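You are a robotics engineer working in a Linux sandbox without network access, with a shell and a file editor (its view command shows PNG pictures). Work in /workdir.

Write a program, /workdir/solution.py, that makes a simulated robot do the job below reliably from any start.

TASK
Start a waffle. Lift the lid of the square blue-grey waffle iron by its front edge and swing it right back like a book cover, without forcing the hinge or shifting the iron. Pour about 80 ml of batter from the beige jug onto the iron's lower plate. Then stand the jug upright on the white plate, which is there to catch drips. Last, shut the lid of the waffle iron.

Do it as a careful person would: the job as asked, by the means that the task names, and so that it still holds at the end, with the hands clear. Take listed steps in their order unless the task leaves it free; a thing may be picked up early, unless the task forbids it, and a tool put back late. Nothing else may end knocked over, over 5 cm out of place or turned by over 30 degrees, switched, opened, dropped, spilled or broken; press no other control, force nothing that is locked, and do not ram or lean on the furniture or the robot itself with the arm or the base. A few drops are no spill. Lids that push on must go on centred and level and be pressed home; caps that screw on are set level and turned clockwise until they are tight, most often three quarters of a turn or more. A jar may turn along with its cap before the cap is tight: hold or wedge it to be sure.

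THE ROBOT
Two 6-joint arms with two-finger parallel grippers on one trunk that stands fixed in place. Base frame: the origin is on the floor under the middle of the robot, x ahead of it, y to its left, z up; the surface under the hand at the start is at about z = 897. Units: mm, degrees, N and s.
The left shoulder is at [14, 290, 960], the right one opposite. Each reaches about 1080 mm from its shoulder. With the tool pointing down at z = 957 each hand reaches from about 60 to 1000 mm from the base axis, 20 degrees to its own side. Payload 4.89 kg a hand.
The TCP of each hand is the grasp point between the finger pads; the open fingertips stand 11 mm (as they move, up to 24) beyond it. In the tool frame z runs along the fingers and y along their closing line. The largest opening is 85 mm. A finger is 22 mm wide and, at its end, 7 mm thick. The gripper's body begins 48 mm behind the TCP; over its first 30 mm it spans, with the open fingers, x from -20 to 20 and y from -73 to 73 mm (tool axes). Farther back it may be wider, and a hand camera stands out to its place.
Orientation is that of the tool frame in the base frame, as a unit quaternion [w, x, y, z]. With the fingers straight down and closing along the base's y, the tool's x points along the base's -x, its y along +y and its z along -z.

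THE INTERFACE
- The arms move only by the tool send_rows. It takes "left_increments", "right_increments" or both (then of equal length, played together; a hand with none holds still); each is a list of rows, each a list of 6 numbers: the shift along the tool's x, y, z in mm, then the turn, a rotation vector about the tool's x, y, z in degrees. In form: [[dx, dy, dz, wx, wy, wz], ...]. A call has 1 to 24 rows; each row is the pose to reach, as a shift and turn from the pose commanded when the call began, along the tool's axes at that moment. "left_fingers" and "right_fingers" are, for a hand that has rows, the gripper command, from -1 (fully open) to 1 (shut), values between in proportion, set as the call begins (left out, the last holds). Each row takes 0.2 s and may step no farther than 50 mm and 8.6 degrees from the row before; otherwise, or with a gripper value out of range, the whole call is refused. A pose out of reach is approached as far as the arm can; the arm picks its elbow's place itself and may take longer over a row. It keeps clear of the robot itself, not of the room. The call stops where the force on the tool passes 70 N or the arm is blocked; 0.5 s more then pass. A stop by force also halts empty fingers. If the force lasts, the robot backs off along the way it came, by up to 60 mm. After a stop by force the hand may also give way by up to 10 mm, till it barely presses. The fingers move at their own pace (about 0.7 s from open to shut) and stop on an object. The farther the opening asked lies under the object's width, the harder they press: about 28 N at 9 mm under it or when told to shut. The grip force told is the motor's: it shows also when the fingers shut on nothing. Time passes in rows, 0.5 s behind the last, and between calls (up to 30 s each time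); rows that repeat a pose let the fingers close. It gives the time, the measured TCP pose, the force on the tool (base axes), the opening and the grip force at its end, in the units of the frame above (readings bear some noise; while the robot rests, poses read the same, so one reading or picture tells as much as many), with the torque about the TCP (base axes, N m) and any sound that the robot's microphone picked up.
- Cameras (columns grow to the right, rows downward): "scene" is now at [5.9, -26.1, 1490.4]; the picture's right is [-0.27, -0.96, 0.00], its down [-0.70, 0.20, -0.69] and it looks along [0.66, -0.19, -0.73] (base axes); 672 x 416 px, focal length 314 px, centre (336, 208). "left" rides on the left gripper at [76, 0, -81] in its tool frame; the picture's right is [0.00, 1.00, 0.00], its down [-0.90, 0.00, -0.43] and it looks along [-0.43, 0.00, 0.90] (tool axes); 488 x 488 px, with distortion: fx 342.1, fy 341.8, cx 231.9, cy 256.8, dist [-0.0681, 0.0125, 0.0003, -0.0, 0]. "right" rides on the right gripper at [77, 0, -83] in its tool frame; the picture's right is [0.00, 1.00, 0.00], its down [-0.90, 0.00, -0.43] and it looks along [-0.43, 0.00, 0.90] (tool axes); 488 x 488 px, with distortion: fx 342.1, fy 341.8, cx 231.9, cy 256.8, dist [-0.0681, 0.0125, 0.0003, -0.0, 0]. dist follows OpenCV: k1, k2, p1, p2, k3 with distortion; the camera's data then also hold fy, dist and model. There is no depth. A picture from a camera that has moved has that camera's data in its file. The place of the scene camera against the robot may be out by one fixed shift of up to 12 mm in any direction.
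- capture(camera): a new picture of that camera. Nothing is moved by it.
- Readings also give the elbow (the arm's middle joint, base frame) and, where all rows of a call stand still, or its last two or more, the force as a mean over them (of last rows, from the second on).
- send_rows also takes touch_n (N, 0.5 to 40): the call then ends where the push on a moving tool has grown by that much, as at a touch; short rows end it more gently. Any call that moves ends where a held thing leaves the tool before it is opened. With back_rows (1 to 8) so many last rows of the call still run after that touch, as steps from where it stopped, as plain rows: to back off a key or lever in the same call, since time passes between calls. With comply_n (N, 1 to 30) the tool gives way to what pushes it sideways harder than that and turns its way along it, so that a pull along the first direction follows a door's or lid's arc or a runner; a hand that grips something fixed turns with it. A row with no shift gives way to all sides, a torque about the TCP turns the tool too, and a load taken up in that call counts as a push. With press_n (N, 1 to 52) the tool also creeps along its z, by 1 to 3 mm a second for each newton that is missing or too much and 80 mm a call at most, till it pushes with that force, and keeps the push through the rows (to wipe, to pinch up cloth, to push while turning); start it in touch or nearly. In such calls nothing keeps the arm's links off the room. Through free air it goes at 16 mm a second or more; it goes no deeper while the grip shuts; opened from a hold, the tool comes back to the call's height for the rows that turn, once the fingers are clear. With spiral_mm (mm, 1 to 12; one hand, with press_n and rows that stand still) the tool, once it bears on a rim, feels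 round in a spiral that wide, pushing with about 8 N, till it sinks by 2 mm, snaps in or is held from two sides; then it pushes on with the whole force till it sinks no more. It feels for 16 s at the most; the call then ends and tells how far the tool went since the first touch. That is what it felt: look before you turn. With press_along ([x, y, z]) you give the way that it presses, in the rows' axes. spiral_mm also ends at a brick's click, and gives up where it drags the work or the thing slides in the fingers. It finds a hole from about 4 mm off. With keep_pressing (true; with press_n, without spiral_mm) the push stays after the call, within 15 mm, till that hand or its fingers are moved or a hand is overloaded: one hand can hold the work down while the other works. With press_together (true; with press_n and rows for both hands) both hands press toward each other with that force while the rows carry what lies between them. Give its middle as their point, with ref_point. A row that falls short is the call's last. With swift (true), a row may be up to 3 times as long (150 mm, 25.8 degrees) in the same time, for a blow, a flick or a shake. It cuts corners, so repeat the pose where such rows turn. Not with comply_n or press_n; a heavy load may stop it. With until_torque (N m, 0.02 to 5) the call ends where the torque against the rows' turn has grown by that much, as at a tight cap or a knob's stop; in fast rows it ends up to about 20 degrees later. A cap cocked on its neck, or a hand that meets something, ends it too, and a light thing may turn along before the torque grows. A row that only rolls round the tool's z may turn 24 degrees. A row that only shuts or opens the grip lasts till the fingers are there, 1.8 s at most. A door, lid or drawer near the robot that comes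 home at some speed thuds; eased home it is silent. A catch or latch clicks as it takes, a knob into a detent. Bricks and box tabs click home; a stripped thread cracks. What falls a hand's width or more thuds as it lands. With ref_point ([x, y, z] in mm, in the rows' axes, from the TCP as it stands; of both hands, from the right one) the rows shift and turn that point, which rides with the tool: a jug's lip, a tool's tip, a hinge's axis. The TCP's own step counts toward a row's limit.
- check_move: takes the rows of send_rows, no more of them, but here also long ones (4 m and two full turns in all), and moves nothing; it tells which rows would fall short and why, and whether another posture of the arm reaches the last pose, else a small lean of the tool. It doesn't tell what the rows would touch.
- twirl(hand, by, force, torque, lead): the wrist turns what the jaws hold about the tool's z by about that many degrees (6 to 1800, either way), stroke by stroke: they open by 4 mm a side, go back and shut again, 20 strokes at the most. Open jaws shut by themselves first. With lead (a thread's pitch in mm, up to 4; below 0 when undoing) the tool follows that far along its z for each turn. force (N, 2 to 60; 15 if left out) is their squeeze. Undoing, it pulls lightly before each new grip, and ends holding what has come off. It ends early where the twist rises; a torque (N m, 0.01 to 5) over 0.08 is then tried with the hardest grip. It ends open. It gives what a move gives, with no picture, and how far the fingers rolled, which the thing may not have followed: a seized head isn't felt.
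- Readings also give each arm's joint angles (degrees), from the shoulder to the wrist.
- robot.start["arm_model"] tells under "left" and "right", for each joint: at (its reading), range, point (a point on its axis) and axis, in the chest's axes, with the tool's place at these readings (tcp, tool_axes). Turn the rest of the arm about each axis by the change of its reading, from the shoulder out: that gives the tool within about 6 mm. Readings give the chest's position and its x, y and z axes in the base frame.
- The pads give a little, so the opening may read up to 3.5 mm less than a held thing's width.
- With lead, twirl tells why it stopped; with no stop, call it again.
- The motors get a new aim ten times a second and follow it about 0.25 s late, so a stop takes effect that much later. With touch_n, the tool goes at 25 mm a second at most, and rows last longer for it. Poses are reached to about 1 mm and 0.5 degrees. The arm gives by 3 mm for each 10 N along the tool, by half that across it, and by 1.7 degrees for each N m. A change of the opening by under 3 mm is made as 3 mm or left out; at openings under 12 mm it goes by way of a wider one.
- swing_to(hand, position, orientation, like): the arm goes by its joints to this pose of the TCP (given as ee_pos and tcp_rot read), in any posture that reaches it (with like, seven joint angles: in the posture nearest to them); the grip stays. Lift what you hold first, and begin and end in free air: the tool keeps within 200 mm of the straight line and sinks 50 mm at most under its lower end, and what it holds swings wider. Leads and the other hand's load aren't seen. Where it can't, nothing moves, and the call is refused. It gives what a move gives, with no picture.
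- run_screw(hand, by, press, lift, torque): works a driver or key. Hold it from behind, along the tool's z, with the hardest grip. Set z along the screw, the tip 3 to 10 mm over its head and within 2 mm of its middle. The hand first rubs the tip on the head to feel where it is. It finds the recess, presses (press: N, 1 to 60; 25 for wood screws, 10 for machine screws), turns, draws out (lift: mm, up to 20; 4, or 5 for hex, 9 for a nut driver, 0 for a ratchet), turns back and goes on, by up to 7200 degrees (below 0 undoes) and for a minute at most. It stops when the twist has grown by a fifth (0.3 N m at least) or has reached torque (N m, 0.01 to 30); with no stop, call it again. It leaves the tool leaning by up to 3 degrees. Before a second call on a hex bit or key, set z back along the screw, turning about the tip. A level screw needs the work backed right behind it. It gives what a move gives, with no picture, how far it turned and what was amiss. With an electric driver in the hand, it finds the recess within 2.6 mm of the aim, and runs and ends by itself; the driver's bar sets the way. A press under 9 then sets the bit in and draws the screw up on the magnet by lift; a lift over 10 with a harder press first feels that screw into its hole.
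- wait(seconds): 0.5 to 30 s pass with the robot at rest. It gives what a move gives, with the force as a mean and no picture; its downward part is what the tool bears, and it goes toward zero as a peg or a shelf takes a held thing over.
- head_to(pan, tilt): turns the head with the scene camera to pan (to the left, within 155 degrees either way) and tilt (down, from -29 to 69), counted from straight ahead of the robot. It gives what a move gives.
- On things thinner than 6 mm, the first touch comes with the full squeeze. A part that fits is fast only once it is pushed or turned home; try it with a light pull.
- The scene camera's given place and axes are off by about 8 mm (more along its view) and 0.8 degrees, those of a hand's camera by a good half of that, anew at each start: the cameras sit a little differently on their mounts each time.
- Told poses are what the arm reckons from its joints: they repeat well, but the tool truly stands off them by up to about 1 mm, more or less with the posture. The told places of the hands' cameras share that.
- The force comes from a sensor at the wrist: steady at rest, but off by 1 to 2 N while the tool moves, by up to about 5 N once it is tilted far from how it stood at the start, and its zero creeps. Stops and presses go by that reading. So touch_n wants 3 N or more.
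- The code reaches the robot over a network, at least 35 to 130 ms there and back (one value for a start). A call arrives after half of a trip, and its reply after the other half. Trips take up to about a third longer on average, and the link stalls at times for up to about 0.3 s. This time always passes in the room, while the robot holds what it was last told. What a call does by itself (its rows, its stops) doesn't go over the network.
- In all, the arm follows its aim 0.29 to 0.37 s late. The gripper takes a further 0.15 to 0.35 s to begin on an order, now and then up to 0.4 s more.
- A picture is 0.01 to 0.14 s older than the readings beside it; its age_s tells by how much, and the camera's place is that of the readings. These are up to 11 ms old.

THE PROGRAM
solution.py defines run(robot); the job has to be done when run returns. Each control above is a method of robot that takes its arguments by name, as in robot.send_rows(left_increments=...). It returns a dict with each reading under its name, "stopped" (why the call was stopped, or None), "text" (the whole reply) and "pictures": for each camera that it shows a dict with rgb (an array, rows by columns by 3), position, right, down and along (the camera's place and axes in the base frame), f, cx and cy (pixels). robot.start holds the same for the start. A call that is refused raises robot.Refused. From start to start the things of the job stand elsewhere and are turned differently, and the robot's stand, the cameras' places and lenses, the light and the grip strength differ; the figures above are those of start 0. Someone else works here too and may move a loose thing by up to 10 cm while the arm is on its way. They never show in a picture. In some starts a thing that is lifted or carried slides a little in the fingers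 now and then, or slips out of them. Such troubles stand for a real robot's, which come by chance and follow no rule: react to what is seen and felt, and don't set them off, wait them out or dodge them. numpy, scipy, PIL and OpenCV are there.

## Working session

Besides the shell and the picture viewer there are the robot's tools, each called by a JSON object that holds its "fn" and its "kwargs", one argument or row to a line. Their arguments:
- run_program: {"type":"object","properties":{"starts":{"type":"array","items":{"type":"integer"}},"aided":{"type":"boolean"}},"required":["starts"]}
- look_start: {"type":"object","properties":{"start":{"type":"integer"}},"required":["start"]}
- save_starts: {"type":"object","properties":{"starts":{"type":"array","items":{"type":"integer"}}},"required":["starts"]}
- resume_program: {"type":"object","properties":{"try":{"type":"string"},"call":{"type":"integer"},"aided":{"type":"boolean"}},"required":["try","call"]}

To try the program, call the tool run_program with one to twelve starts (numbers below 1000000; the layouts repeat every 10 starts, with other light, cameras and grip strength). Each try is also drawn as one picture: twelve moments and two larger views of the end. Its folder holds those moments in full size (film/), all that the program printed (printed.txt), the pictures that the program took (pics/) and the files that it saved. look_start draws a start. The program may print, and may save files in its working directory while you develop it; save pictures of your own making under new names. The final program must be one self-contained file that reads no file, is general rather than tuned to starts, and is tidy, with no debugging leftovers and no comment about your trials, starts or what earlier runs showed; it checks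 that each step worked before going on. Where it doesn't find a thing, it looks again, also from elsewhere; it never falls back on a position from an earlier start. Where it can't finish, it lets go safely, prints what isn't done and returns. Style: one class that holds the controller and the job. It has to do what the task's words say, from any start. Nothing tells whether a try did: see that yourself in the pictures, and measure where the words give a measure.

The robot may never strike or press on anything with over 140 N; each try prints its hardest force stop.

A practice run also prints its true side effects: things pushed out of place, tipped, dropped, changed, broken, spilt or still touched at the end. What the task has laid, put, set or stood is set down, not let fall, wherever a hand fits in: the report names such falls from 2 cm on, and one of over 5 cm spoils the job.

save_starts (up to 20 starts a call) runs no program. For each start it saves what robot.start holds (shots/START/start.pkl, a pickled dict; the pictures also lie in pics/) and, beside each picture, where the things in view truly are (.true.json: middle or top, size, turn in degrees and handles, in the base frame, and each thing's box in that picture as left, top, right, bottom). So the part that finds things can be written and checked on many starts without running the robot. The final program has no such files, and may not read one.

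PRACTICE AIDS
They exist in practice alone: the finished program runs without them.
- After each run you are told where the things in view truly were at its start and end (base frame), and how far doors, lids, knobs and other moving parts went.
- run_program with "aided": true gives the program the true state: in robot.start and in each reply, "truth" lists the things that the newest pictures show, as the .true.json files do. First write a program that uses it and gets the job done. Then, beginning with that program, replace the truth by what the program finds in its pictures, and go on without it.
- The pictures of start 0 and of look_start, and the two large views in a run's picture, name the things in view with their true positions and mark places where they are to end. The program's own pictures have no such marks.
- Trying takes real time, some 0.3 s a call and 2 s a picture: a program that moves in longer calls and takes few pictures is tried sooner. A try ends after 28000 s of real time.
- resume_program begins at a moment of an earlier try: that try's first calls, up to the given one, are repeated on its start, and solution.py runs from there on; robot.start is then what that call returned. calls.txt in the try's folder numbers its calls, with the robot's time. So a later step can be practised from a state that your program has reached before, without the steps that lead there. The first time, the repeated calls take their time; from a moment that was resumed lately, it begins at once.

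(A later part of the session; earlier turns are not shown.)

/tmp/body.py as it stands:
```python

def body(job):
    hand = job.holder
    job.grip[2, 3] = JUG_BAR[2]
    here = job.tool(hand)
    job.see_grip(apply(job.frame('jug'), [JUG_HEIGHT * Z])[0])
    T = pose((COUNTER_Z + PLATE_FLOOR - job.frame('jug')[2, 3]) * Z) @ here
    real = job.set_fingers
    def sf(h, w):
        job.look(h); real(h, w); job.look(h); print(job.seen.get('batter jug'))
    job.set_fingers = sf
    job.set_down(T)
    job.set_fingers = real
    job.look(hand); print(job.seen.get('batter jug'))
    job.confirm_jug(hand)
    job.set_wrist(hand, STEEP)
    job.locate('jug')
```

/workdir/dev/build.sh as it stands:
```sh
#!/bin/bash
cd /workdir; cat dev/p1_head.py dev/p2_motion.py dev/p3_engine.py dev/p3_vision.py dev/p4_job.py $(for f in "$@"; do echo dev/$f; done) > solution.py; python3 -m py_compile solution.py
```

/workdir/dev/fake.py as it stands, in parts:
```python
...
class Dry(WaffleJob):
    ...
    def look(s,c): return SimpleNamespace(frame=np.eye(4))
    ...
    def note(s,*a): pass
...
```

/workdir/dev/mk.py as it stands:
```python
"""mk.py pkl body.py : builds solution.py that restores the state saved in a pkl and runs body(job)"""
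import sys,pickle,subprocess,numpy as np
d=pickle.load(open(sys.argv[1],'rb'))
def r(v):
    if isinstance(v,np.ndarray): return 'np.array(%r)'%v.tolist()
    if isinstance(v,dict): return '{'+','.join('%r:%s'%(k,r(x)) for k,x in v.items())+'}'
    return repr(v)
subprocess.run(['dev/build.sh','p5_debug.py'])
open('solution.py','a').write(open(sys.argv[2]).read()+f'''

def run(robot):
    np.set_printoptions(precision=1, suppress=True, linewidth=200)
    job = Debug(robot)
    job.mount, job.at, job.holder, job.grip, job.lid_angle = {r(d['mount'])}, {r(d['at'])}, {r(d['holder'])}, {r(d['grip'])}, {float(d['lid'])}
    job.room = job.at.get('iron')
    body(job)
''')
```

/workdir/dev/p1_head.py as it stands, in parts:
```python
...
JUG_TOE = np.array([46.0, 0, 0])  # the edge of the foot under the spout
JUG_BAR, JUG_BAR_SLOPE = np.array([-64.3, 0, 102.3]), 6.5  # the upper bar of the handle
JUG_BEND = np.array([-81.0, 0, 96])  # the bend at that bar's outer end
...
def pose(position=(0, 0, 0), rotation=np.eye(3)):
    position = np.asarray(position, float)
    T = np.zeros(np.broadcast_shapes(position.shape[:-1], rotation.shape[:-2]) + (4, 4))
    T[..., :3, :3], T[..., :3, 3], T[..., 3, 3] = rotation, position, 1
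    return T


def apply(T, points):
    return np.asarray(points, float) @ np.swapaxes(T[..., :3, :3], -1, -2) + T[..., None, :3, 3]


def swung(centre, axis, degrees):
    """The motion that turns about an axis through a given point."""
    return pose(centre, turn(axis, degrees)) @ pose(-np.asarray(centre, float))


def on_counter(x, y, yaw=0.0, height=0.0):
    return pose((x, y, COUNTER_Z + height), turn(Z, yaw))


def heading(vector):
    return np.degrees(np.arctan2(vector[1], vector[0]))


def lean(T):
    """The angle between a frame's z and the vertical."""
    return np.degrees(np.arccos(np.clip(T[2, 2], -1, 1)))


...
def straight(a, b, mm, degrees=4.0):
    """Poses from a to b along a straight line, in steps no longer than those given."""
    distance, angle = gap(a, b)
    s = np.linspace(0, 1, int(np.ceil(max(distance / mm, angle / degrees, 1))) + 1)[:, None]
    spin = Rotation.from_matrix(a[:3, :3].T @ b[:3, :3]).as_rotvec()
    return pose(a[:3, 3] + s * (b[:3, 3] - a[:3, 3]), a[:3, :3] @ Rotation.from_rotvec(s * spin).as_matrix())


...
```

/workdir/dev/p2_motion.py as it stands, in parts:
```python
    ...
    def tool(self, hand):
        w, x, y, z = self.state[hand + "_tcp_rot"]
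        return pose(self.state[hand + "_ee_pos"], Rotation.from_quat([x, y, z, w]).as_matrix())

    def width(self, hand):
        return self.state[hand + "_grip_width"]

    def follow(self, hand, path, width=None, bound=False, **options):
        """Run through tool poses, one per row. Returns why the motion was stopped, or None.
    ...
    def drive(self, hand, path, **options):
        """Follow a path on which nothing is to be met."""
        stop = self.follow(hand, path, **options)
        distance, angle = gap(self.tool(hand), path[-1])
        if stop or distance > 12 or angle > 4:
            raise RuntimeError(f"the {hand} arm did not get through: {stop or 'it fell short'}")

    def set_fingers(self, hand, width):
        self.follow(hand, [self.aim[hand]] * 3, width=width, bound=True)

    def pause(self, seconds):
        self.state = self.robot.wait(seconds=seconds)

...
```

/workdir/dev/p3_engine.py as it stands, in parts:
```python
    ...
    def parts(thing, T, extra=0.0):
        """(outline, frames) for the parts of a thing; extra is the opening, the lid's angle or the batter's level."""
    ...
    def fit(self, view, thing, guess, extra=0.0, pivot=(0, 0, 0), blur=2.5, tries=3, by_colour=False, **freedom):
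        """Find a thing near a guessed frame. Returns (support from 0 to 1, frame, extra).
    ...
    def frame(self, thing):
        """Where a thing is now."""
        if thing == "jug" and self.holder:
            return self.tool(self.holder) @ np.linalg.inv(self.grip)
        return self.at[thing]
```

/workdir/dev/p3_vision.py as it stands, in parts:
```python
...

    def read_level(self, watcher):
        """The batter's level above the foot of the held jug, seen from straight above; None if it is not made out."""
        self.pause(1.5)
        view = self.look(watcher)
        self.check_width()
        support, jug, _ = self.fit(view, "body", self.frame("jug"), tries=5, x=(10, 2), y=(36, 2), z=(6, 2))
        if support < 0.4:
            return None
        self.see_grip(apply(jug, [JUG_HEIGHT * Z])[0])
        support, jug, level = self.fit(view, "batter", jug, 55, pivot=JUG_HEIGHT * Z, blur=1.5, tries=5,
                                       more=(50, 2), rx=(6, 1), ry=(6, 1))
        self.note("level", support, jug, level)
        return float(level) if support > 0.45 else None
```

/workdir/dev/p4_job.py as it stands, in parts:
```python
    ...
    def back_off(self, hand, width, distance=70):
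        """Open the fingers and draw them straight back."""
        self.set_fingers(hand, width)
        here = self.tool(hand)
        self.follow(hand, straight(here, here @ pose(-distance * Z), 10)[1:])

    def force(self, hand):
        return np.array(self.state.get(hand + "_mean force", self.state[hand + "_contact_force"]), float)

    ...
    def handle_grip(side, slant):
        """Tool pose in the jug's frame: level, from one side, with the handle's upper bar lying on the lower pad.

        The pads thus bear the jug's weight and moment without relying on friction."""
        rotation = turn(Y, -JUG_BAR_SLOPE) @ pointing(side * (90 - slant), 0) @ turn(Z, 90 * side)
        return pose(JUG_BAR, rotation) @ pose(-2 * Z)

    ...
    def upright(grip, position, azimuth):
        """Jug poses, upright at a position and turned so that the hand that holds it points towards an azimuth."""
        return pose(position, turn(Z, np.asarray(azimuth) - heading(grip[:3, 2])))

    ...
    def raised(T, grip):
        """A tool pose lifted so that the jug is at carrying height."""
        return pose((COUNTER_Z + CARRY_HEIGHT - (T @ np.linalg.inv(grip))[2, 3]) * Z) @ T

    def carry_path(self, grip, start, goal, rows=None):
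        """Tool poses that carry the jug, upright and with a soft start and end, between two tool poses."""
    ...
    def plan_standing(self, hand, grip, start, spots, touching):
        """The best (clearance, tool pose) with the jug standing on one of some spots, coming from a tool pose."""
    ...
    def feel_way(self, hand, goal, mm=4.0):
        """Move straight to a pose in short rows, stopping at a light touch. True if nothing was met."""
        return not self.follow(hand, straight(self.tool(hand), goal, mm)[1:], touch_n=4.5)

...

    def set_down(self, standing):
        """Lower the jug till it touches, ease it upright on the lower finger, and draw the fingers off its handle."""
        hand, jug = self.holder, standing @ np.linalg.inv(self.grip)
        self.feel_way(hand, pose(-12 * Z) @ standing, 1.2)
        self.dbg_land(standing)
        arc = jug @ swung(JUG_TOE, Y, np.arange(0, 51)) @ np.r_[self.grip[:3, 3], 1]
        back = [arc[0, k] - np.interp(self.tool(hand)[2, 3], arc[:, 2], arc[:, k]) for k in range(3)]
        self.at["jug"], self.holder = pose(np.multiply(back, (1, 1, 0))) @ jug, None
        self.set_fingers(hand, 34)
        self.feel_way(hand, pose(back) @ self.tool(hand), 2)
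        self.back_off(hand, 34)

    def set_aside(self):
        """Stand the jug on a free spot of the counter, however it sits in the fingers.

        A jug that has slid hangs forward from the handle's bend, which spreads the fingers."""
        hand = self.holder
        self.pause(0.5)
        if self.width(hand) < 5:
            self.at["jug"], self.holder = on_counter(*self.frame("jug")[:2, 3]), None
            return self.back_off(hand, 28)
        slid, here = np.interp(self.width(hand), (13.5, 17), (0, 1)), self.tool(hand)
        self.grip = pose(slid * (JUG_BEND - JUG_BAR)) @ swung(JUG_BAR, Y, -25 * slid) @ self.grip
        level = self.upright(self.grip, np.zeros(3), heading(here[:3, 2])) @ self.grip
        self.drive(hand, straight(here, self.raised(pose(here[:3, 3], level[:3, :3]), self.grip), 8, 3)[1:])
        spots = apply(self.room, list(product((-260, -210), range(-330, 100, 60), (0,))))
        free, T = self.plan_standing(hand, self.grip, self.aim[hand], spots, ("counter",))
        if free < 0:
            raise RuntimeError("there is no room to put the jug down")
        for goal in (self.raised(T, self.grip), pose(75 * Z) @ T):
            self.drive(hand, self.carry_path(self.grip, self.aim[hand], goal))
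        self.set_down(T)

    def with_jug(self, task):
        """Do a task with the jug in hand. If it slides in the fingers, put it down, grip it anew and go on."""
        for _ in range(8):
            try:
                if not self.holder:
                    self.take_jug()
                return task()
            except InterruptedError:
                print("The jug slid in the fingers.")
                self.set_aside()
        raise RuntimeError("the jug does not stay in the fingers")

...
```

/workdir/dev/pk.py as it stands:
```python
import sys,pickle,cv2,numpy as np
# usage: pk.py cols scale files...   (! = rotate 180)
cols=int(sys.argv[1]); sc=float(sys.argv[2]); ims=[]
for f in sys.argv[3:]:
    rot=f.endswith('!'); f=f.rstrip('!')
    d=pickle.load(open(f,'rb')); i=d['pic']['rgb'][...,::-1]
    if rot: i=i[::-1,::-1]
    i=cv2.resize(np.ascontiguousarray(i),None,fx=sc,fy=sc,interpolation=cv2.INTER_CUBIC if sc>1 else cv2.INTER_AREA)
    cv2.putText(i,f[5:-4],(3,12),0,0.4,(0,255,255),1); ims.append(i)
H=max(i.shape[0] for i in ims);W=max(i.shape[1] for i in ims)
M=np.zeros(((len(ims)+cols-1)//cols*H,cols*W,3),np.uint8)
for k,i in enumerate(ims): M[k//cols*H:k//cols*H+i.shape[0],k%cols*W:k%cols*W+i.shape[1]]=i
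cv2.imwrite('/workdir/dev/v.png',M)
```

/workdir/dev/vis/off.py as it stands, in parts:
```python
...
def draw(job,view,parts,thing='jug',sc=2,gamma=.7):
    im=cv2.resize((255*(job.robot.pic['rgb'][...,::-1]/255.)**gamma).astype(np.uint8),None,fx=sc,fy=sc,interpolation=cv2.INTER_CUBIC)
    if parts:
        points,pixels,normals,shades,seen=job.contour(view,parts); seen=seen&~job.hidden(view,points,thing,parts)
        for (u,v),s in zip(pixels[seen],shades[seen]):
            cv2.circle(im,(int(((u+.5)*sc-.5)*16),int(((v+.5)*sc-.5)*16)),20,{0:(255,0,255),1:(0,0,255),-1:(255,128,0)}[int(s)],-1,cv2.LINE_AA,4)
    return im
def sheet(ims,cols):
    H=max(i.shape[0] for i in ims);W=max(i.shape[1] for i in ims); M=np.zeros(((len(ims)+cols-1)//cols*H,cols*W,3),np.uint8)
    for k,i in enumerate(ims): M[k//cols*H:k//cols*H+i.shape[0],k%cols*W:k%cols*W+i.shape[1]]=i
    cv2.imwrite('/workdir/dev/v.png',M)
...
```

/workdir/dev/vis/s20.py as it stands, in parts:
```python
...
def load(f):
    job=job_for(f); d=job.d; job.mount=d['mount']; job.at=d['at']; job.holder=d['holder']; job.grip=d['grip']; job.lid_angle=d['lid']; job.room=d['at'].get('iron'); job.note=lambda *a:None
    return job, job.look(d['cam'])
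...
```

```bash
cd /workdir; cat > dev/b1.py <<'EOF'

def body(job):
    def snap(tag):
        job.look(hand)
        j = job.seen.get('batter jug')
        print(tag, 'w', job.width(hand), 'tool', job.tool(hand)[:3, 3], job.tool(hand)[:3, 1], 'F', job.force(hand), job.state[hand + '_moment'], j and (j['centre'], j['yaw'], j['tilt']), (job.state['stopped'] or '')[:30])
    self = job
    hand = self.holder
    snap('start')
    slid, here = np.interp(self.width(hand), (13.5, 17), (0, 1)), self.tool(hand)
    self.grip = pose(slid * (JUG_BEND - JUG_BAR)) @ swung(JUG_BAR, Y, -25 * slid) @ self.grip
    level = self.upright(self.grip, np.zeros(3), heading(here[:3, 2])) @ self.grip
    self.drive(hand, straight(here, self.raised(pose(here[:3, 3], level[:3, :3]), self.grip), 8, 3)[1:])
    snap('level')
    spots = apply(self.room, list(product((-260, -210), range(-330, 100, 60), (0,))))
    free, T = self.plan_standing(hand, self.grip, self.aim[hand], spots, ("counter",))
    for goal in (self.raised(T, self.grip), pose(75 * Z) @ T):
        self.drive(hand, self.carry_path(self.grip, self.aim[hand], goal))
    snap('over')
    standing = T
    jug = standing @ np.linalg.inv(self.grip)
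    self.feel_way(hand, pose(-12 * Z) @ standing, 1.2)
    snap('landed')
    arc = jug @ swung(JUG_TOE, Y, np.arange(0, 51)) @ np.r_[self.grip[:3, 3], 1]
    back = [arc[0, k] - np.interp(self.tool(hand)[2, 3], arc[:, 2], arc[:, k]) for k in range(3)]
    self.at["jug"], self.holder = pose(np.multiply(back, (1, 1, 0))) @ jug, None
    self.set_fingers(hand, 34)
    snap('opened')
    self.feel_way(hand, pose(back) @ self.tool(hand), 2)
    snap('back')
    for k in range(3):
        here = self.tool(hand)
        self.follow(hand, straight(here, here @ pose(-20 * Z), 10)[1:])
        snap('out')
EOF
python3 dev/mk.py runs/022_start119/18_dbg_pour.pkl dev/b1.py
```

```text
(no output)
```

{"fn": "resume_program", "kwargs": {
  "try": "022_start119",
  "call": 104,
  "aided": true
}}

```text
start 119: the program ran to its end; ended at 287 s after 21 calls; force stops 0; side effects: batter jug is still touched; picture: runs/023_start119/film.png
truly, at the start (base frame, mm): waffle iron lid middle [766.0, 100.0, 979.0], turned to -0.0 degrees (shut 0.0, open 100.0); batter jug middle [501.0, -47.0, 957.0], turned -130.0 degrees; waffle iron middle [761.0, 100.0, 929.0], turned -90.0 degrees; side plate middle [516.0, 246.0, 908.0], turned 5.0 degrees; citrus press ram middle [770.0, -230.0, 1161.0], slid to -0.0 (shut 0.0, open 70.0)
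truly, at the end (base frame, mm): waffle iron lid middle [895.0, 100.0, 1069.0], turned to 97.4 degrees (shut 0.0, open 100.0); batter jug middle [571.0, -78.0, 957.0], turned -62.0 degrees; waffle iron middle [761.0, 100.0, 929.0], turned -90.0 degrees; side plate middle [516.0, 246.0, 908.0], turned 5.0 degrees; waffle iron switch middle [640.0, 32.0, 915.0], turned to -25.0 degrees (shut -25.0, open 25.0); tableware top drawer middle [671.0, 125.0, 737.0], slid to 0.0 (shut 0.0, open 440.0); citrus press middle [790.0, -230.0, 1069.0], turned -90.0 degrees; citrus press ram middle [770.0, -230.0, 1161.0], slid to -0.0 (shut 0.0, open 70.0); sandwich press switch middle [659.0, 360.0, 925.0], turned to -7.0 degrees (shut -7.0, open 7.0); soda bottle cap middle [710.0, -635.0, 1110.0], turned 90.0 degrees
truly, parts that move: waffle iron lid turns from 0 (shut) to 100 (open) degrees: -0 at the start, -0 to 97.4 on the way, 97.4 at the end; citrus press ram slides from 0 (shut) to 70 (open) mm: -0 at the start, -0 to -0 on the way, -0 at the end; waffle iron switch turns from -25 (shut) to 25 (open) degrees: -25 at the start, -25 to -25 on the way, -25 at the end; sandwich press switch turns from -7 (shut) to 7 (open) degrees: -7 at the start, -7 to -7 on the way, -7 at the end; sandwich press lid turns from 0 (shut) to 100 (open) degrees: -0 at the start, -0 to -0 on the way, -0 at the end; citrus press lever turns from 0 (shut) to 90 (open) degrees: -0 at the start, -0 to -0 on the way, -0 at the end; tableware top drawer slides from 0 (shut) to 440 (open) mm: 0 at the start, 0 to 0 on the way, 0 at the end; toaster lever slides from 0 (shut) to 76 (open) mm: -0 at the start, -0 to -0 on the way, -0 at the end
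start w 15.2 tool [ 790.9  214.1 1128.9] [-0.  -0.5  0.9] F [ 2.8  1.7 -2.9] [-0.01, 0.26, -0.23] ([781.0, 204.0, 1071.0], -96.0, 34) 
level w 15.2 tool [ 789.8  214.3 1126.8] [0.  0.3 0.9] F [ 2.8  1.7 -2.8] [0.26, 0.26, -0.2] ([776.0, 166.0, 1095.0], -96.0, 14) 
over w 15.2 tool [ 583.   -42.6 1073.2] [0.1 0.3 0.9] F [ 2.9  1.8 -3. ] [0.27, 0.2, -0.26] ([564.0, -89.0, 1042.0], -101.0, 14) 
landed w 15.2 tool [582.7 -43.  992. ] [0.1 0.3 0.9] F [ 3.4  1.3 -1.3] [0.16, 0.2, -0.21] ([565.0, -90.0, 961.0], -101.0, 14) stopped in row 23 (left hand):
opened w 34.4 tool [581.7 -43.1 992.3] [0.1 0.3 0.9] F [2.8 0.7 2.1] [-0.09, 0.26, -0.28] ([569.0, -98.0, 959.0], -98.0, 7) 
back w 34.4 tool [581.7 -43.1 992.4] [0.1 0.3 0.9] F [2.7 0.6 2.9] [-0.08, 0.27, -0.24] ([569.0, -98.0, 959.0], -98.0, 7) 
out w 34.4 tool [562.5 -37.7 991.8] [0.1 0.3 0.9] F [ 3.8 -0.5  2.5] [-0.06, 0.34, -0.2] ([569.0, -93.0, 959.0], -83.0, 7) 
out w 34.4 tool [543.7 -33.  991.3] [0.1 0.3 0.9] F [ 4.2 -0.2  1.8] [-0.11, 0.24, -0.26] ([571.0, -86.0, 959.0], -72.0, 6) 
out w 34.4 tool [524.2 -27.4 990.5] [0.1 0.3 0.9] F [3.1 0.9 2.1] [-0.04, 0.34, -0.32] ([571.0, -78.0, 957.0], -62.0, 0)
```

```bash
cd /workdir; python3 dev/pk.py 3 1 runs/023_start119/*.pkl
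```

```text
(no output)
```

View /workdir/dev/v.png

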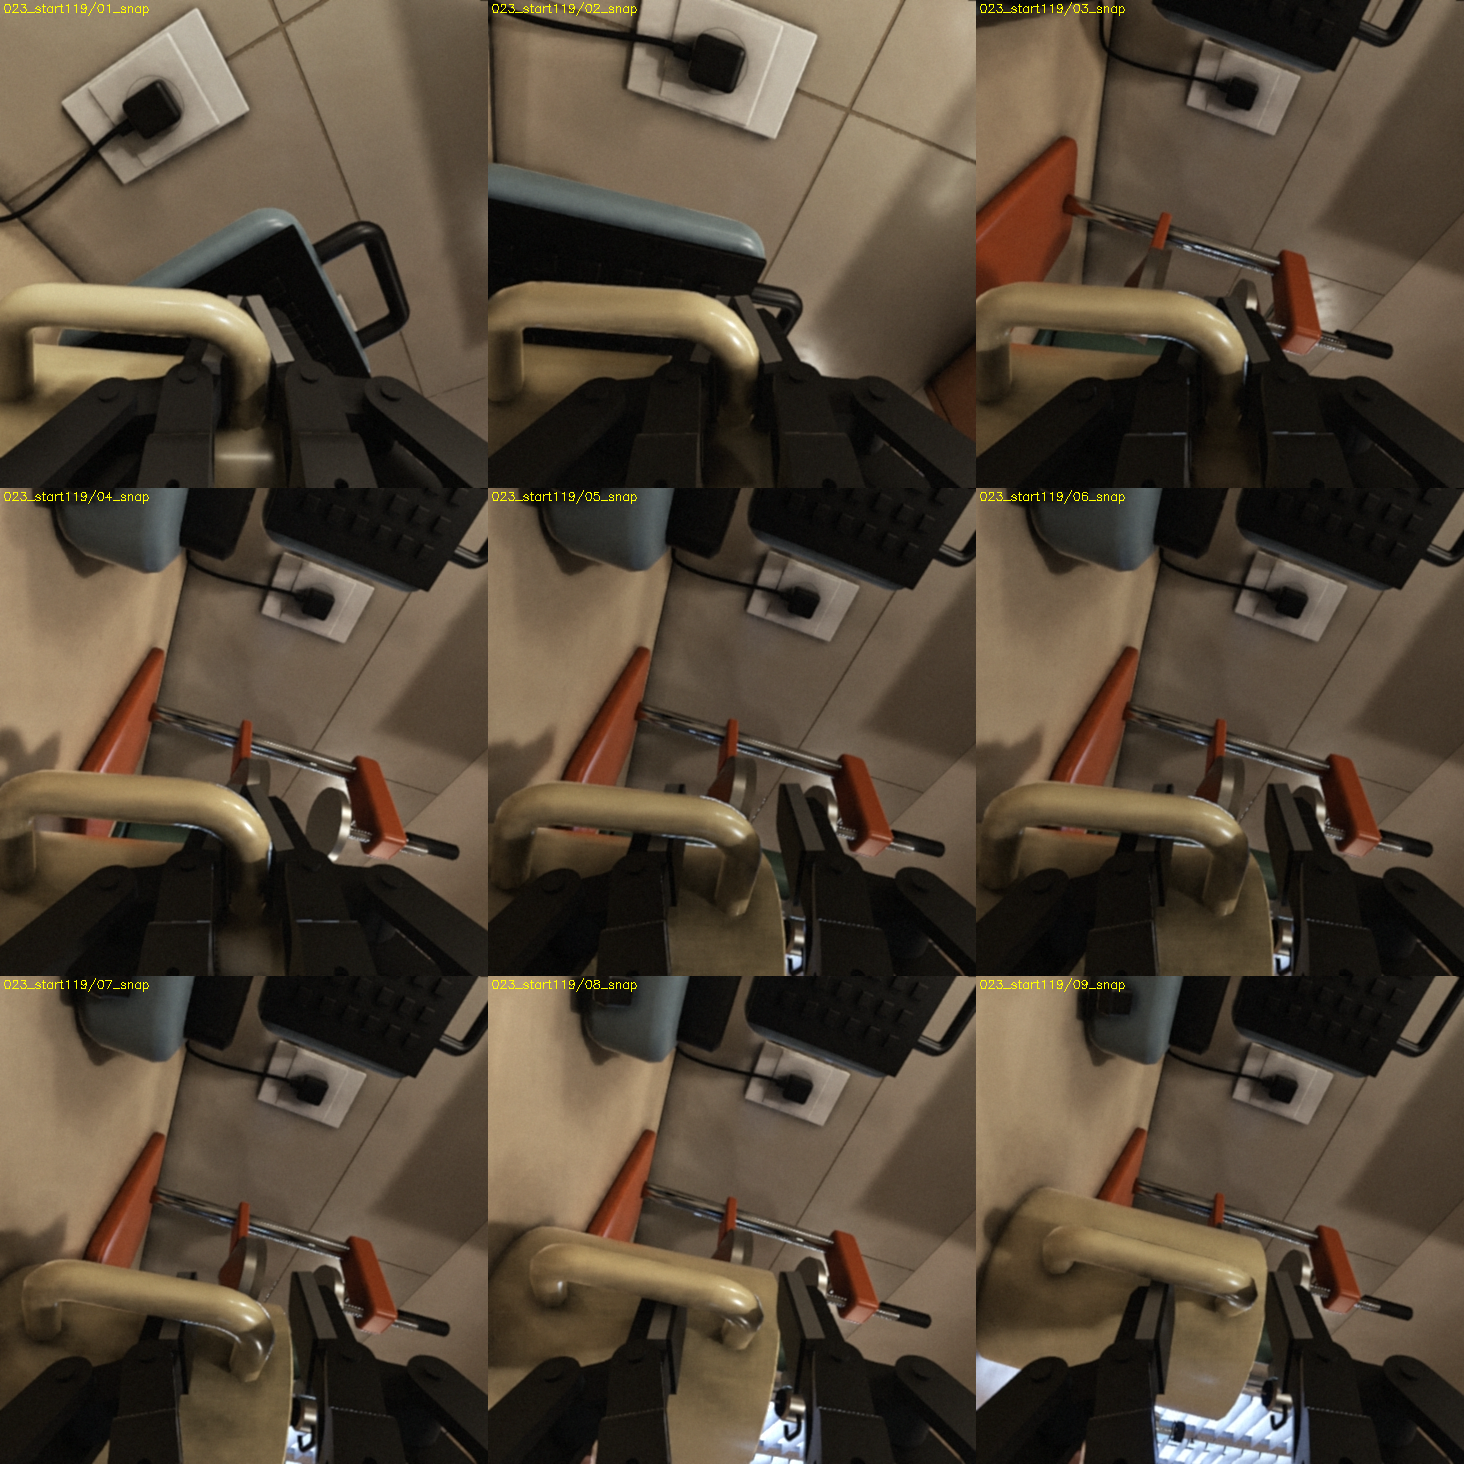

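```bash
cd /workdir; for f in $(grep -l "slid" runs/*/printed.txt); do echo $f; grep -B3 -A1 "slid" $f | grep -E "width|landed|slid" | cut -c1-100 | tr '\n' '|'; echo; done; cat dev/vis/s20.py | head -40; cat dev/vis/off.py | head -60
```

```text
runs/002_start0/printed.txt
[{'name': 'waffle iron lid', 'centre': [716.0, 50.0, 979.0], 'handles': [[585.0, 50.0, 980.0]], 'mov|{'stopped': None, 'text': 'left hand would fall short: row 1 (row 1: joint 6 at its end (1 is at the|
runs/019_start0/printed.txt
221    width 14.3|224    width 14.8|The jug slid in the fingers.|   landed stopped in row 19 (r [-0.2  0.6 -1.1] 14.0|
runs/020_start101/printed.txt
117    width 12.0|120    width 14.8|The jug slid in the fingers.|   landed stopped in row 18 (l [-0.2 -0.1  0.6] 14.4|
runs/022_start114/printed.txt
The jug slid in the fingers.|   landed stopped in row 18 (r [-0.  -0.9 -0.3] 13.2|
runs/022_start117/printed.txt
The jug slid in the fingers.|   landed stopped in row 19 (l [ 0.3 -0.2 -1. ] 11.6|
runs/022_start119/printed.txt
115    width 12.1|118    width 14.9|The jug slid in the fingers.|   landed stopped in row 17 (l [-0.3 -0.   1.7] 14.9|240    width 11.2|   onset 54.67 tilt 58.48 true 58 width 11.2|250    width 15.2|The jug slid in the fingers.|   landed stopped in row 24 (l [ 0.2  0.  -4.8] 15.2|
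runs/022_start120/printed.txt
The jug slid in the fingers.|   landed stopped in row 17 (r [-0.1 -0.  -0.3] 11.5|
exec(open('/workdir/dev/vis/off.py').read())
def load(f):
    job=job_for(f); d=job.d; job.mount=d['mount']; job.at=d['at']; job.holder=d['holder']; job.grip=d['grip']; job.lid_angle=d['lid']; job.room=d['at'].get('iron'); job.note=lambda *a:None
    return job, job.look(d['cam'])
if __name__=='__main__':
  ims=[]
  for f in sys.argv[1:]:
    job,view=load(f); job.see_grip(view)
    s,jug,level=job.fit(view,"batter",job.frame("jug"),55,pivot=JUG_HEIGHT*Z,blur=1.5,tries=5,more=(50,2),rx=(6,1),ry=(6,1))
    lv=np.arange(level-18,level+18,0.1); ang=np.arange(0,360,1.)
    rad=np.interp(lv,(JUG_FLOOR,JUG_HEIGHT),JUG_BORE)
    P=(jug[:3,3]+lv[:,None]*jug[:3,2])[:,None]+rad[:,None,None]*circle(1.,0.,ang)[None]
    pol=job.sample(job.robot.pic['rgb'].astype(np.float32),job.project(view,P))[::-1,:,::-1]
    pol=(255*(pol/255)**.7).astype(np.uint8).copy()
    for k in range(0,360,20): pol[180,k:k+5]=(0,0,255)
    cv2.putText(pol,f"{f[9:-15]} {level:.1f} s{s:.2f}",(3,12),0,.45,(255,0,0),1)
    ims.append(pol); print(f,round(s,2),round(float(level),2))
  sheet(ims,3)
"""offline harness: the real class on saved pictures"""
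import sys,pickle,glob,json,time,os
src=''.join(open('/workdir/dev/'+f).read() for f in ('p1_head.py','p2_motion.py','p3_engine.py','p3_vision.py','p4_job.py') if os.path.exists('/workdir/dev/'+f))
exec(src)
class Rob:
    def capture(s,camera): return {'pictures':{camera:s.pic}}
def quat(T):
    q=Rotation.from_matrix(T[:3,:3]).as_quat(); return [q[3],*q[:3]]
def state_of(d):
    st={'t':0}
    for h in HANDS:
        st[h+'_ee_pos']=d['tool'][h][:3,3]; st[h+'_tcp_rot']=quat(d['tool'][h]); st[h+'_grip_width']=d['width'][h]
        st[h+'_joint angles']=[0,0,0,0,0,d.get('sign',{}).get(h,1),0]
    return st
def job_for(f,job=None):
    d=pickle.load(open(f,'rb')); r=Rob(); r.pic=d['pic']; r.start=state_of(d)
    if job is None: job=WaffleJob(r)
    job.robot=r; job.state=r.start; job.aim={h:job.tool(h) for h in HANDS}; job.d=d
    return job
def job_for_shot(n):
    st=pickle.load(open(f'/workdir/shots/{n}/start.pkl','rb')); r=Rob(); r.pic=st['pictures']['scene']; r.start=st
    job=WaffleJob(r); job.d={'truth':json.load(open(f'/workdir/shots/{n}/pics/000_scene.true.json'))['things'],'cam':'scene'}
    return job
def truth(d):
    F={}; t={x['name']:x for x in d['truth'] or []}
    if 'waffle iron lid' in t:
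        l=t['waffle iron lid']; F['iron']=on_counter(l['pivot'][0]-100,l['pivot'][1]); F['lid']=l['now']
    if 'side plate' in t: F['plate']=on_counter(*t['side plate']['centre'][:2])
    if 'batter jug' in t:
        j=t['batter jug']; R=turn(Z,j['yaw'])@turn(Y,j['tilt']); F['jug']=pose(np.array(j['centre'])-R@[-21,0,60],R)
    return F
def err(T,T0):
    return np.r_[T[:3,3]-T0[:3,3],(heading(T[:3,0])-heading(T0[:3,0])+180)%360-180]
def draw(job,view,parts,thing='jug',sc=2,gamma=.7):
    im=cv2.resize((255*(job.robot.pic['rgb'][...,::-1]/255.)**gamma).astype(np.uint8),None,fx=sc,fy=sc,interpolation=cv2.INTER_CUBIC)
    if parts:
        points,pixels,normals,shades,seen=job.contour(view,parts); seen=seen&~job.hidden(view,points,thing,parts)
        for (u,v),s in zip(pixels[seen],shades[seen]):
            cv2.circle(im,(int(((u+.5)*sc-.5)*16),int(((v+.5)*sc-.5)*16)),20,{0:(255,0,255),1:(0,0,255),-1:(255,128,0)}[int(s)],-1,cv2.LINE_AA,4)
    return im
def sheet(ims,cols):
    H=max(i.shape[0] for i in ims);W=max(i.shape[1] for i in ims); M=np.zeros(((len(ims)+cols-1)//cols*H,cols*W,3),np.uint8)
    for k,i in enumerate(ims): M[k//cols*H:k//cols*H+i.shape[0],k%cols*W:k%cols*W+i.shape[1]]=i
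    cv2.imwrite('/workdir/dev/v.png',M)
np.set_printoptions(precision=2,suppress=True,linewidth=200)
```

```bash
cd /workdir; sed -n '48,62p' runs/022_start119/calls.txt | tr '\n' ';'; echo; sed -n '48,62p' runs/020_start101/calls.txt | tr '\n' ';'; echo; for s in 114 117 120; do grep -B5 -A2 slid runs/022_start$s/printed.txt | cut -c1-200; done; ls runs/019_start0/*.pkl | tr '\n' ' '; ls runs | head -30 | tr '\n' ' '
```

```text
48 111.5 s send_rows;49 113.1 s send_rows;50 114.8 s send_rows;51 117.7 s send_rows;52 118.8 s wait;53 120.2 s send_rows;54 122.8 s send_rows;55 124.9 s send_rows;56 130.4 s send_rows;57 135.8 s send_rows;58 139.8 s send_rows;59 141.5 s send_rows;60 142.5 s send_rows;61 143.8 s send_rows;62 146.1 s send_rows;
48 117.3 s send_rows;49 120.2 s send_rows;50 121.2 s wait;51 122.5 s send_rows;52 125.0 s send_rows;53 127.1 s send_rows;54 132.6 s send_rows;55 138.2 s send_rows;56 142.4 s send_rows;57 144.3 s send_rows;58 146.6 s send_rows;59 151.9 s send_rows;60 157.2 s send_rows;61 157.3 s capture;62 163.2 s send_rows;
135 see grip 0.62 -14.6 err [-0.   0.2 -0.8] yaw -0.6 tilt 0.1 true 1 | grip [  2.  -12.2  -0. ] [0.  0.  7.9] w 12.8
135 level 0.71 45.07 err [ 2.   2.6 -1.6] yaw 7.2 tilt 1.0 true 1 | grip [ 0.5 -3.5  1.7] [0.1 1.2 0. ] w 12.8
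139 see grip 0.6 -14.45 err [ 0.2  0.3 -0.8] yaw -0.7 tilt 0.1 true 1 | grip [  2. -12.  -0.] [ 0. -0.  8.] w 12.8
139 level 0.74 45.1 err [-0.2  1.5 -1.7] yaw -0.6 tilt 1.0 true 1 | grip [  1.6 -11.9   1.7] [0.1 1.2 7.9] w 12.8
147 inspect iron 0.79 97.75 err [ 3.1 -0.8 -0.1] yaw 0.1 lid true 98.0
The jug slid in the fingers.
   landed stopped in row 18 (r [-0.  -0.9 -0.3] 13.2
194 inspect jug 0.64 0.5 err [ 0.4  0.4 -0. ] yaw -0.3 tilt 0.0 true 0
192 see grip 0.7 -9.45 err [-1.7  1.2 -1.9] yaw -2.2 tilt 0.5 true 2 | grip [ 1.9 -7.8 -0. ] [ 0.  -0.   5.1] w 11.6
192 level 0.65 41.12 err [ 0.6 -0.5 -0. ] yaw 2.9 tilt 1.7 true 2 | grip [ 1.1 -2.  -1. ] [0.7 1.2 0. ] w 11.6
195 see grip 0.71 -9.17 err [-1.8  1.3 -1.9] yaw -1.8 tilt 0.5 true 2 | grip [ 1.9 -7.7 -0. ] [ 0.  -0.   4.7] w 11.6
195 level 0.65 41.51 err [-0.4  1.4 -0.2] yaw -2.2 tilt 1.8 true 2 | grip [ 1.5 -7.9 -0.8] [0.7 1.3 5.1] w 11.6
207 inspect iron 0.65 98.02 err [2.2 1.7 0.3] yaw 0.0 lid true 97.5
The jug slid in the fingers.
   landed stopped in row 19 (l [ 0.3 -0.2 -1. ] 11.6
256 inspect jug 0.67 0.56 err [-0.5  1.3 -0.5] yaw -0.2 tilt 0.0 true 0
153 see grip 0.65 -6.53 err [-2.2 -0.2 -1.6] yaw 0.2 tilt 0.2 true 2 | grip [2.2 5.5 0. ] [ 0.  -0.  -3.1] w 11.5
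153 level 0.76 43.98 err [ 0.2  0.1 -1.5] yaw -2.9 tilt 1.5 true 2 | grip [1.7 1.8 0.6] [-1.   0.9 -0. ] w 11.5
157 see grip 0.67 -6.83 err [-2.1 -0.3 -1.6] yaw 0.5 tilt 0.2 true 2 | grip [2.1 5.7 0. ] [ 0.  -0.  -3.5] w 11.5
157 level 0.77 43.97 err [-0.7 -0.6 -1.4] yaw 0.2 tilt 1.4 true 2 | grip [1.8 5.1 0.5] [-0.9  0.9 -3.1] w 11.5
167 inspect iron 0.76 97.98 err [-0.6 -0.3 -0.9] yaw -0.2 lid true 97.0
The jug slid in the fingers.
   landed stopped in row 17 (r [-0.1 -0.  -0.3] 11.5
215 inspect jug 0.69 0.62 err [-0.3 -0.2 -0.4] yaw -0.1 tilt 0.0 true 0
runs/019_start0/01_calibrate.pkl runs/019_start0/02_calibrate.pkl runs/019_start0/03_overviews.pkl runs/019_start0/04_inspect_iron.pkl runs/019_start0/05_confirm_lid.pkl runs/019_start0/06_confirm_lid.pkl runs/019_start0/07_inspect_jug.pkl runs/019_start0/08_confirm_jug.pkl runs/019_start0/09_read_level.pkl runs/019_start0/10_watch_iron.pkl runs/019_start0/11_inspect_iron.pkl runs/019_start0/12_dbg_pour.pkl runs/019_start0/13_read_level.pkl runs/019_start0/14_watch_iron.pkl runs/019_start0/15_inspect_iron.pkl runs/019_start0/16_inspect_jug.pkl runs/019_start0/17_confirm_jug.pkl runs/019_start0/18_read_level.pkl runs/019_start0/19_watch_iron.pkl runs/019_start0/20_inspect_iron.pkl runs/019_start0/21_dbg_pour.pkl runs/019_start0/22_read_level.pkl runs/019_start0/23_watch_iron.pkl runs/019_start0/24_inspect_iron.pkl runs/019_start0/25_dbg_pour.pkl runs/019_start0/26_read_level.pkl runs/019_start0/27_watch_iron.pkl runs/019_start0/28_inspect_iron.pkl runs/019_start0/29_dbg_pour.pkl runs/019_start0/30_read_level.pkl runs/019_start0/31_inspect_plate.pkl runs/019_start0/32_inspect_jug.pkl runs/019_start0/33_inspect_plate.pkl runs/019_start0/34_confirm_lid.pkl runs/019_start0/35_confirm_lid.pkl 002_start0 003_start0 004_start0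 005_start0 006_start0 007_start0 008_start2 008_start4 009_start4 010_start4 011_start1 011_start10 011_start3 011_start5 011_start6 011_start7 011_start8 011_start9 012_start9 013_start9 014_start9 015_start9 016_start0 016_start9 017_start0 018_start0 018_start1 018_start3 018_start7 019_start0 
```

```bash
cd /workdir; cat > dev/vis/s26.py <<'EOF'
exec(open('/workdir/dev/vis/s20.py').read().split("if __name__")[0])
ims=[]
for f in sys.argv[1:]:
    job,view=load(f); t0=time.time(); hand=job.d['cam']
    view.parts=[]
    side=np.sign(job.grip[1,2]) if job.grip is not None else 1
    tool=job.tool(hand)
    guess=tool@np.linalg.inv(job.handle_grip(side,0))@swung(JUG_BAR,Y,15)
    s,jug,_=job.fit(view,"handle",guess,pivot=JUG_BEND,tries=8,x=(15,3),y=(24,4),ry=(28,2),z=(6,3),rx=3,rz=10)
    s2,jug2,_=job.fit(view,"jug",jug,pivot=(-86,0,70),tries=3,x=1,y=2,ry=1,z=1,rx=2,rz=(30,2))
    dt=time.time()-t0
    j=[t for t in job.d['truth'] if t['name']=='batter jug'][0]
    out=f"{f[5:-4]} w {job.width(hand)} "
    for ss,J in ((s,jug),(s2,jug2)):
        G=tool@np.linalg.inv(job.handle_grip(side,0))
        D=np.linalg.inv(G)@J; e=Rotation.from_matrix(D[:3,:3]).as_euler('xyz',degrees=True)
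        out+=f"| {ss:.2f} bar {(apply(D,[JUG_BAR])[0]-JUG_BAR).round(0)} rot {e.round(0)} tilt {lean(J):.1f} cerr {((apply(J,[(-21,0,60)])[0]-j['centre'])@J[:3,:3]).round(0)} yaw {heading(np.cross(J[:3,1],Z))-j['yaw']:.0f}"
    print(out,'true',j['tilt'],round(dt,2),flush=True)
    ims.append(draw(job,view,job.parts('jug',jug2),'jug',sc=1)[150:])
sheet(ims,3)
EOF
python3 dev/vis/s26.py runs/023_start119/*.pkl
```

```text
023_start119/01_snap w 15.2 | 0.61 bar [ -3. -16.   2.] rot [ 2. -1.  4.] tilt 34.0 cerr [-2. -3.  2.] yaw -1| 0.62 bar [ -3. -17.   2.] rot [ 3. -1.  4.] tilt 34.0 cerr [-2. -3.  2.] yaw -1 true 34 0.62
023_start119/02_snap w 15.2 | 0.68 bar [ -4. -17.   3.] rot [ 2. -1.  5.] tilt 13.2 cerr [-3. -4.  3.] yaw 1| 0.70 bar [ -4. -17.   3.] rot [ 2. -1.  4.] tilt 13.3 cerr [-3. -4.  3.] yaw 1 true 14 0.65
023_start119/03_snap w 15.2 | 0.60 bar [ -3. -16.   2.] rot [ 2. -1.  5.] tilt 12.8 cerr [-2. -2.  2.] yaw 1| 0.62 bar [ -3. -17.   2.] rot [ 2. -1.  4.] tilt 13.1 cerr [-2. -3.  2.] yaw 0 true 14 0.65
023_start119/04_snap w 15.2 | 0.62 bar [ -4. -17.   3.] rot [ 2. -0.  4.] tilt 12.6 cerr [-3. -5.  2.] yaw 1| 0.62 bar [ -4. -17.   3.] rot [ 2. -0.  5.] tilt 12.6 cerr [-3. -4.  2.] yaw 1 true 14 0.63
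023_start119/05_snap w 34.4 | 0.51 bar [11. -2.  2.] rot [3. 3. 9.] tilt 9.4 cerr [4. 7. 2.] yaw 2| 0.42 bar [11. -5.  3.] rot [3. 3. 2.] tilt 9.7 cerr [ 4. -0.  3.] yaw -4 true 7 0.65
023_start119/06_snap w 34.4 | 0.47 bar [12. -5.  1.] rot [-2.  7. -1.] tilt 5.6 cerr [ 2. -5. -1.] yaw -7| 0.42 bar [12. -9.  2.] rot [ -2.   6. -10.] tilt 5.9 cerr [  4. -16.  -0.] yaw -17 true 7 0.68
023_start119/07_snap w 34.4 | 0.49 bar [10. -2.  3.] rot [ 5.  4. 13.] tilt 8.7 cerr [ 3. -8.  2.] yaw -8| 0.51 bar [8. 1. 3.] rot [ 6.  3. 25.] tilt 8.9 cerr [2. 5. 2.] yaw 4 true 7 0.67
023_start119/08_snap w 34.4 | 0.35 bar [14. 14.  4.] rot [3. 9. 5.] tilt 4.6 cerr [ 12. -19.  -0.] yaw -27| 0.32 bar [14.  9.  3.] rot [ 1.  9. -8.] tilt 4.4 cerr [ 18. -30.  -1.] yaw -41 true 6 0.65
023_start119/09_snap w 34.4 | 0.35 bar [-5. -4.  6.] rot [ 1. 12.  0.] tilt 1.8 cerr [  0. -59.  -2.] yaw -42| 0.30 bar [-5. -4.  6.] rot [ 1. 12.  3.] tilt 1.7 cerr [ -3. -57.  -2.] yaw -39 true 0 0.64
```

```bash
cd /workdir; cp dev/p4_job.py dev/p4_job_022.py; cp dev/p3_vision.py dev/p3_vision_022.py; python3 - <<'EOF'
p='dev/p4_job.py'; s=open(p).read()
a=s.index('    def set_down(self, standing):'); b=s.index('    def with_jug(self, task):')
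s=s[:a]+'''    def set_down(self, standing):
        """Lower the jug till it touches, ease it upright on the lower finger, and draw the fingers off its handle."""
        hand, jug = self.holder, standing @ np.linalg.inv(self.grip)
        self.feel_way(hand, pose(-12 * Z) @ standing, 1.2)
        self.dbg_land(standing)
        arc = jug @ swung(JUG_TOE, Y, np.arange(0, 51)) @ np.r_[self.grip[:3, 3], 1]
        back = [arc[0, k] - np.interp(self.tool(hand)[2, 3], arc[:, 2], arc[:, k]) for k in range(3)]
        self.at["jug"], self.holder = pose(np.multiply(back, (1, 1, 0))) @ jug, None
        self.set_fingers(hand, 34)
        self.feel_way(hand, pose(back) @ self.tool(hand), 2)
        for distance in (70, 30, 30):
            self.back_off(hand, 34, distance)
            self.set_fingers(hand, 0)
            if self.width(hand) < 4:  # the fingers meet, so neither is left in the handle
                return self.set_fingers(hand, 34)
        raise RuntimeError("the fingers do not come free of the jug")

    def set_aside(self):
        """Stand the jug on a free spot of the counter, however it sits in the fingers."""
        hand, spots = self.holder, apply(self.room, list(product((-260, -210), range(-330, 100, 60), (0,))))
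        for _ in range(2):
            self.pause(0.5)
            if self.width(hand) < 5:
                self.at["jug"], self.holder = on_counter(*self.frame("jug")[:2, 3]), None
                return self.back_off(hand, 34)
            self.see_slid_grip()
            here = self.tool(hand)
            level = self.upright(self.grip, np.zeros(3), heading(here[:3, 2])) @ self.grip
            self.drive(hand, straight(here, self.raised(pose(here[:3, 3], level[:3, :3]), self.grip), 8, 3)[1:])
            free, T = self.plan_standing(hand, self.grip, self.aim[hand], spots, ("counter",))
            if free < 0:
                raise RuntimeError("there is no room to put the jug down")
            self.drive(hand, self.carry_path(self.grip, self.aim[hand], self.raised(T, self.grip)))
        self.drive(hand, self.carry_path(self.grip, self.aim[hand], pose(35 * Z) @ T))
        self.set_down(T)

'''+s[b:]
open(p,'w').write(s)
p='dev/p3_vision.py'; s=open(p).read()
a=s.index('    def read_level(self, watcher):')
s=s[:a]+'''    def see_slid_grip(self):
        """Learn from the holding hand's view of the handle how the jug sits, be it hanging or behind the pads."""
        tool, proper = self.tool(self.holder), self.handle_grip(np.sign(self.grip[1, 2]), 0)
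        guess = tool @ np.linalg.inv(proper) @ swung(JUG_BAR, Y, 20)
        support, jug, _ = self.fit(self.look(self.holder), "handle", guess, pivot=JUG_BEND, tries=8,
                                   x=(15, 3), y=(24, 4), z=(9, 3), rx=1.5, ry=(32, 2), rz=10)
        self.note("slid grip", support, jug, 0)
        if support > 0.4:
            self.grip = np.linalg.inv(jug) @ tool

'''+s[a:]
open(p,'w').write(s)
EOF
cat > dev/b1.py <<'EOF'

def body(job):
    hand = job.holder
    def snap(tag):
        job.look(hand)
        j = job.seen.get('batter jug')
        print(tag, 'w', job.width(hand), 'tool', job.tool(hand)[:3, 3], job.tool(hand)[:3, 1], j and (j['centre'], j['yaw'], j['tilt']))
    fingers, land = job.set_fingers, job.dbg_land
    def set_fingers(hand, width):
        fingers(hand, width); snap(f'fingers {width}')
    def dbg_land(standing):
        land(standing); snap('landed')
    job.set_fingers, job.dbg_land = set_fingers, dbg_land
    job.set_aside()
EOF
python3 dev/mk.py runs/022_start119/18_dbg_pour.pkl dev/b1.py
```

```text
(no output)
```

{"fn": "resume_program", "kwargs": {
  "try": "022_start119",
  "call": 104,
  "aided": true
}}

```text
start 119: the program ran to its end; ended at 290 s after 23 calls; force stops 0; side effects: none; picture: runs/024_start119/film.png
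truly, at the start (base frame, mm): waffle iron lid middle [766.0, 100.0, 979.0], turned to -0.0 degrees (shut 0.0, open 100.0); batter jug middle [501.0, -47.0, 957.0], turned -130.0 degrees; waffle iron middle [761.0, 100.0, 929.0], turned -90.0 degrees; side plate middle [516.0, 246.0, 908.0], turned 5.0 degrees; citrus press ram middle [770.0, -230.0, 1161.0], slid to -0.0 (shut 0.0, open 70.0)
truly, at the end (base frame, mm): waffle iron lid middle [895.0, 100.0, 1069.0], turned to 97.4 degrees (shut 0.0, open 100.0); batter jug middle [569.0, -84.0, 957.0], turned -99.0 degrees; waffle iron middle [761.0, 100.0, 929.0], turned -90.0 degrees; side plate middle [516.0, 246.0, 908.0], turned 5.0 degrees; waffle iron switch middle [640.0, 32.0, 915.0], turned to -25.0 degrees (shut -25.0, open 25.0); tableware top drawer middle [671.0, 125.0, 737.0], slid to 0.0 (shut 0.0, open 440.0); citrus press middle [790.0, -230.0, 1069.0], turned -90.0 degrees; citrus press ram middle [770.0, -230.0, 1161.0], slid to -0.0 (shut 0.0, open 70.0); sandwich press switch middle [659.0, 360.0, 925.0], turned to -7.0 degrees (shut -7.0, open 7.0); soda bottle cap middle [710.0, -635.0, 1110.0], turned 90.0 degrees
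truly, parts that move: waffle iron lid turns from 0 (shut) to 100 (open) degrees: -0 at the start, -0 to 97.4 on the way, 97.4 at the end; citrus press ram slides from 0 (shut) to 70 (open) mm: -0 at the start, -0 to -0 on the way, -0 at the end; sandwich press switch turns from -7 (shut) to 7 (open) degrees: -7 at the start, -7 to -7 on the way, -7 at the end; sandwich press lid turns from 0 (shut) to 100 (open) degrees: -0 at the start, -0 to -0 on the way, -0 at the end; tableware top drawer slides from 0 (shut) to 440 (open) mm: 0 at the start, 0 to 0 on the way, 0 at the end; citrus press lever turns from 0 (shut) to 90 (open) degrees: -0 at the start, -0 to -0 on the way, -0 at the end; waffle iron switch turns from -25 (shut) to 25 (open) degrees: -25 at the start, -25 to -25 on the way, -25 at the end
252 slid grip 0.6 0 err [0.5 1.6 2.4] yaw 1.1 tilt 33.5 true 34 | grip [ 5.6 13.2 -1.7] [-3.1  1.7 -7.4] w 15.2
264 slid grip 0.6 0 err [ 3.6 -7.5 -6.8] yaw -2.4 tilt 3.9 true 1 | grip [-6.8  1.4  3.9] [-0.4 -1.6 -0.9] w 15.2
   landed stopped in row 13 (l [-0.3  0.1 -5.2] 15.2
landed w 15.2 tool [583.1 -41.1 999. ] [0.  0.1 1. ] ([566.0, -82.0, 959.0], -101.0, 5)
fingers 34 w 34.4 tool [583.  -41.1 999. ] [0.  0.1 1. ] ([569.0, -84.0, 957.0], -99.0, 0)
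fingers 34 w 34.4 tool [583.  -41.1 999. ] [0.  0.1 1. ] ([569.0, -84.0, 957.0], -99.0, 0)
fingers 0 w 0.0 tool [515.1 -22.9 999.1] [0.  0.1 1. ] ([569.0, -84.0, 957.0], -99.0, 0)
fingers 34 w 34.1 tool [515.1 -22.9 999.1] [0.  0.1 1. ] ([569.0, -84.0, 957.0], -99.0, 0)
```

```bash
cd /workdir; cat > dev/vis/s26.py <<'EOF'
exec(open('/workdir/dev/vis/s20.py').read().split("if __name__")[0])
ims=[]
KW=eval(os.environ.get('KW','dict(x=(15, 3), y=(24, 4), z=(9, 3), rx=1.5, ry=(32, 2), rz=10, tries=8)'))
for f in sys.argv[1:]:
    job,view=load(f); t0=time.time(); hand=job.d['cam']
    side=np.sign(job.grip[1,2]) if job.grip is not None else 1
    tool=job.tool(hand)
    G=tool@np.linalg.inv(job.handle_grip(side,0))
    guess=G@swung(JUG_BAR,Y,20)
    s,jug,_=job.fit(view,"handle",guess,pivot=JUG_BEND,**KW)
    dt=time.time()-t0
    j=[t for t in job.d['truth'] if t['name']=='batter jug'][0]
    out=f"{f[5:-4]} w {job.width(hand)} "
    for ss,J in ((s,jug),):
        D=np.linalg.inv(G)@J; e=Rotation.from_matrix(D[:3,:3]).as_euler('xyz',degrees=True)
        out+=f"| {ss:.2f} bar {(apply(D,[JUG_BAR])[0]-JUG_BAR).round(0)} rot {e.round(0)} tilt {lean(J):.1f} cerr {((apply(J,[(-21,0,60)])[0]-j['centre'])@J[:3,:3]).round(0)} yaw {(heading(np.cross(J[:3,1],Z))-j['yaw']+180)%360-180:.0f}"
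    print(out,'true',j['tilt'],round(dt,2),flush=True)
    ims.append(draw(job,view,job.parts('jug',jug),'jug',sc=1.3)[250:])
sheet(ims[:8],2)
EOF
python3 dev/vis/s26.py runs/024_start119/*slid*.pkl runs/023_start119/0[1-4]*.pkl
```

```text
024_start119/01_see_slid_grip w 15.2 | 0.60 bar [ -4. -16.   1.] rot [ 3. -2.  7.] tilt 33.5 cerr [-3.  1.  1.] yaw 1 true 34 0.96
024_start119/02_see_slid_grip w 15.2 | 0.60 bar [ 7. -3. -4.] rot [0. 2. 1.] tilt 3.9 cerr [ 7.  6. -6.] yaw -2 true 1 0.91
023_start119/01_snap w 15.2 | 0.60 bar [ -3. -16.   2.] rot [ 2. -1.  4.] tilt 34.2 cerr [-2. -3.  1.] yaw -1 true 34 0.97
023_start119/02_snap w 15.2 | 0.68 bar [ -4. -17.   3.] rot [ 2. -1.  5.] tilt 13.1 cerr [-3. -3.  3.] yaw 2 true 14 0.93
023_start119/03_snap w 15.2 | 0.60 bar [ -3. -16.   2.] rot [ 2. -1.  5.] tilt 12.8 cerr [-2. -2.  1.] yaw 1 true 14 0.99
023_start119/04_snap w 15.2 | 0.62 bar [ -4. -17.   3.] rot [ 2. -0.  5.] tilt 12.5 cerr [-3. -4.  2.] yaw 1 true 14 0.93
```

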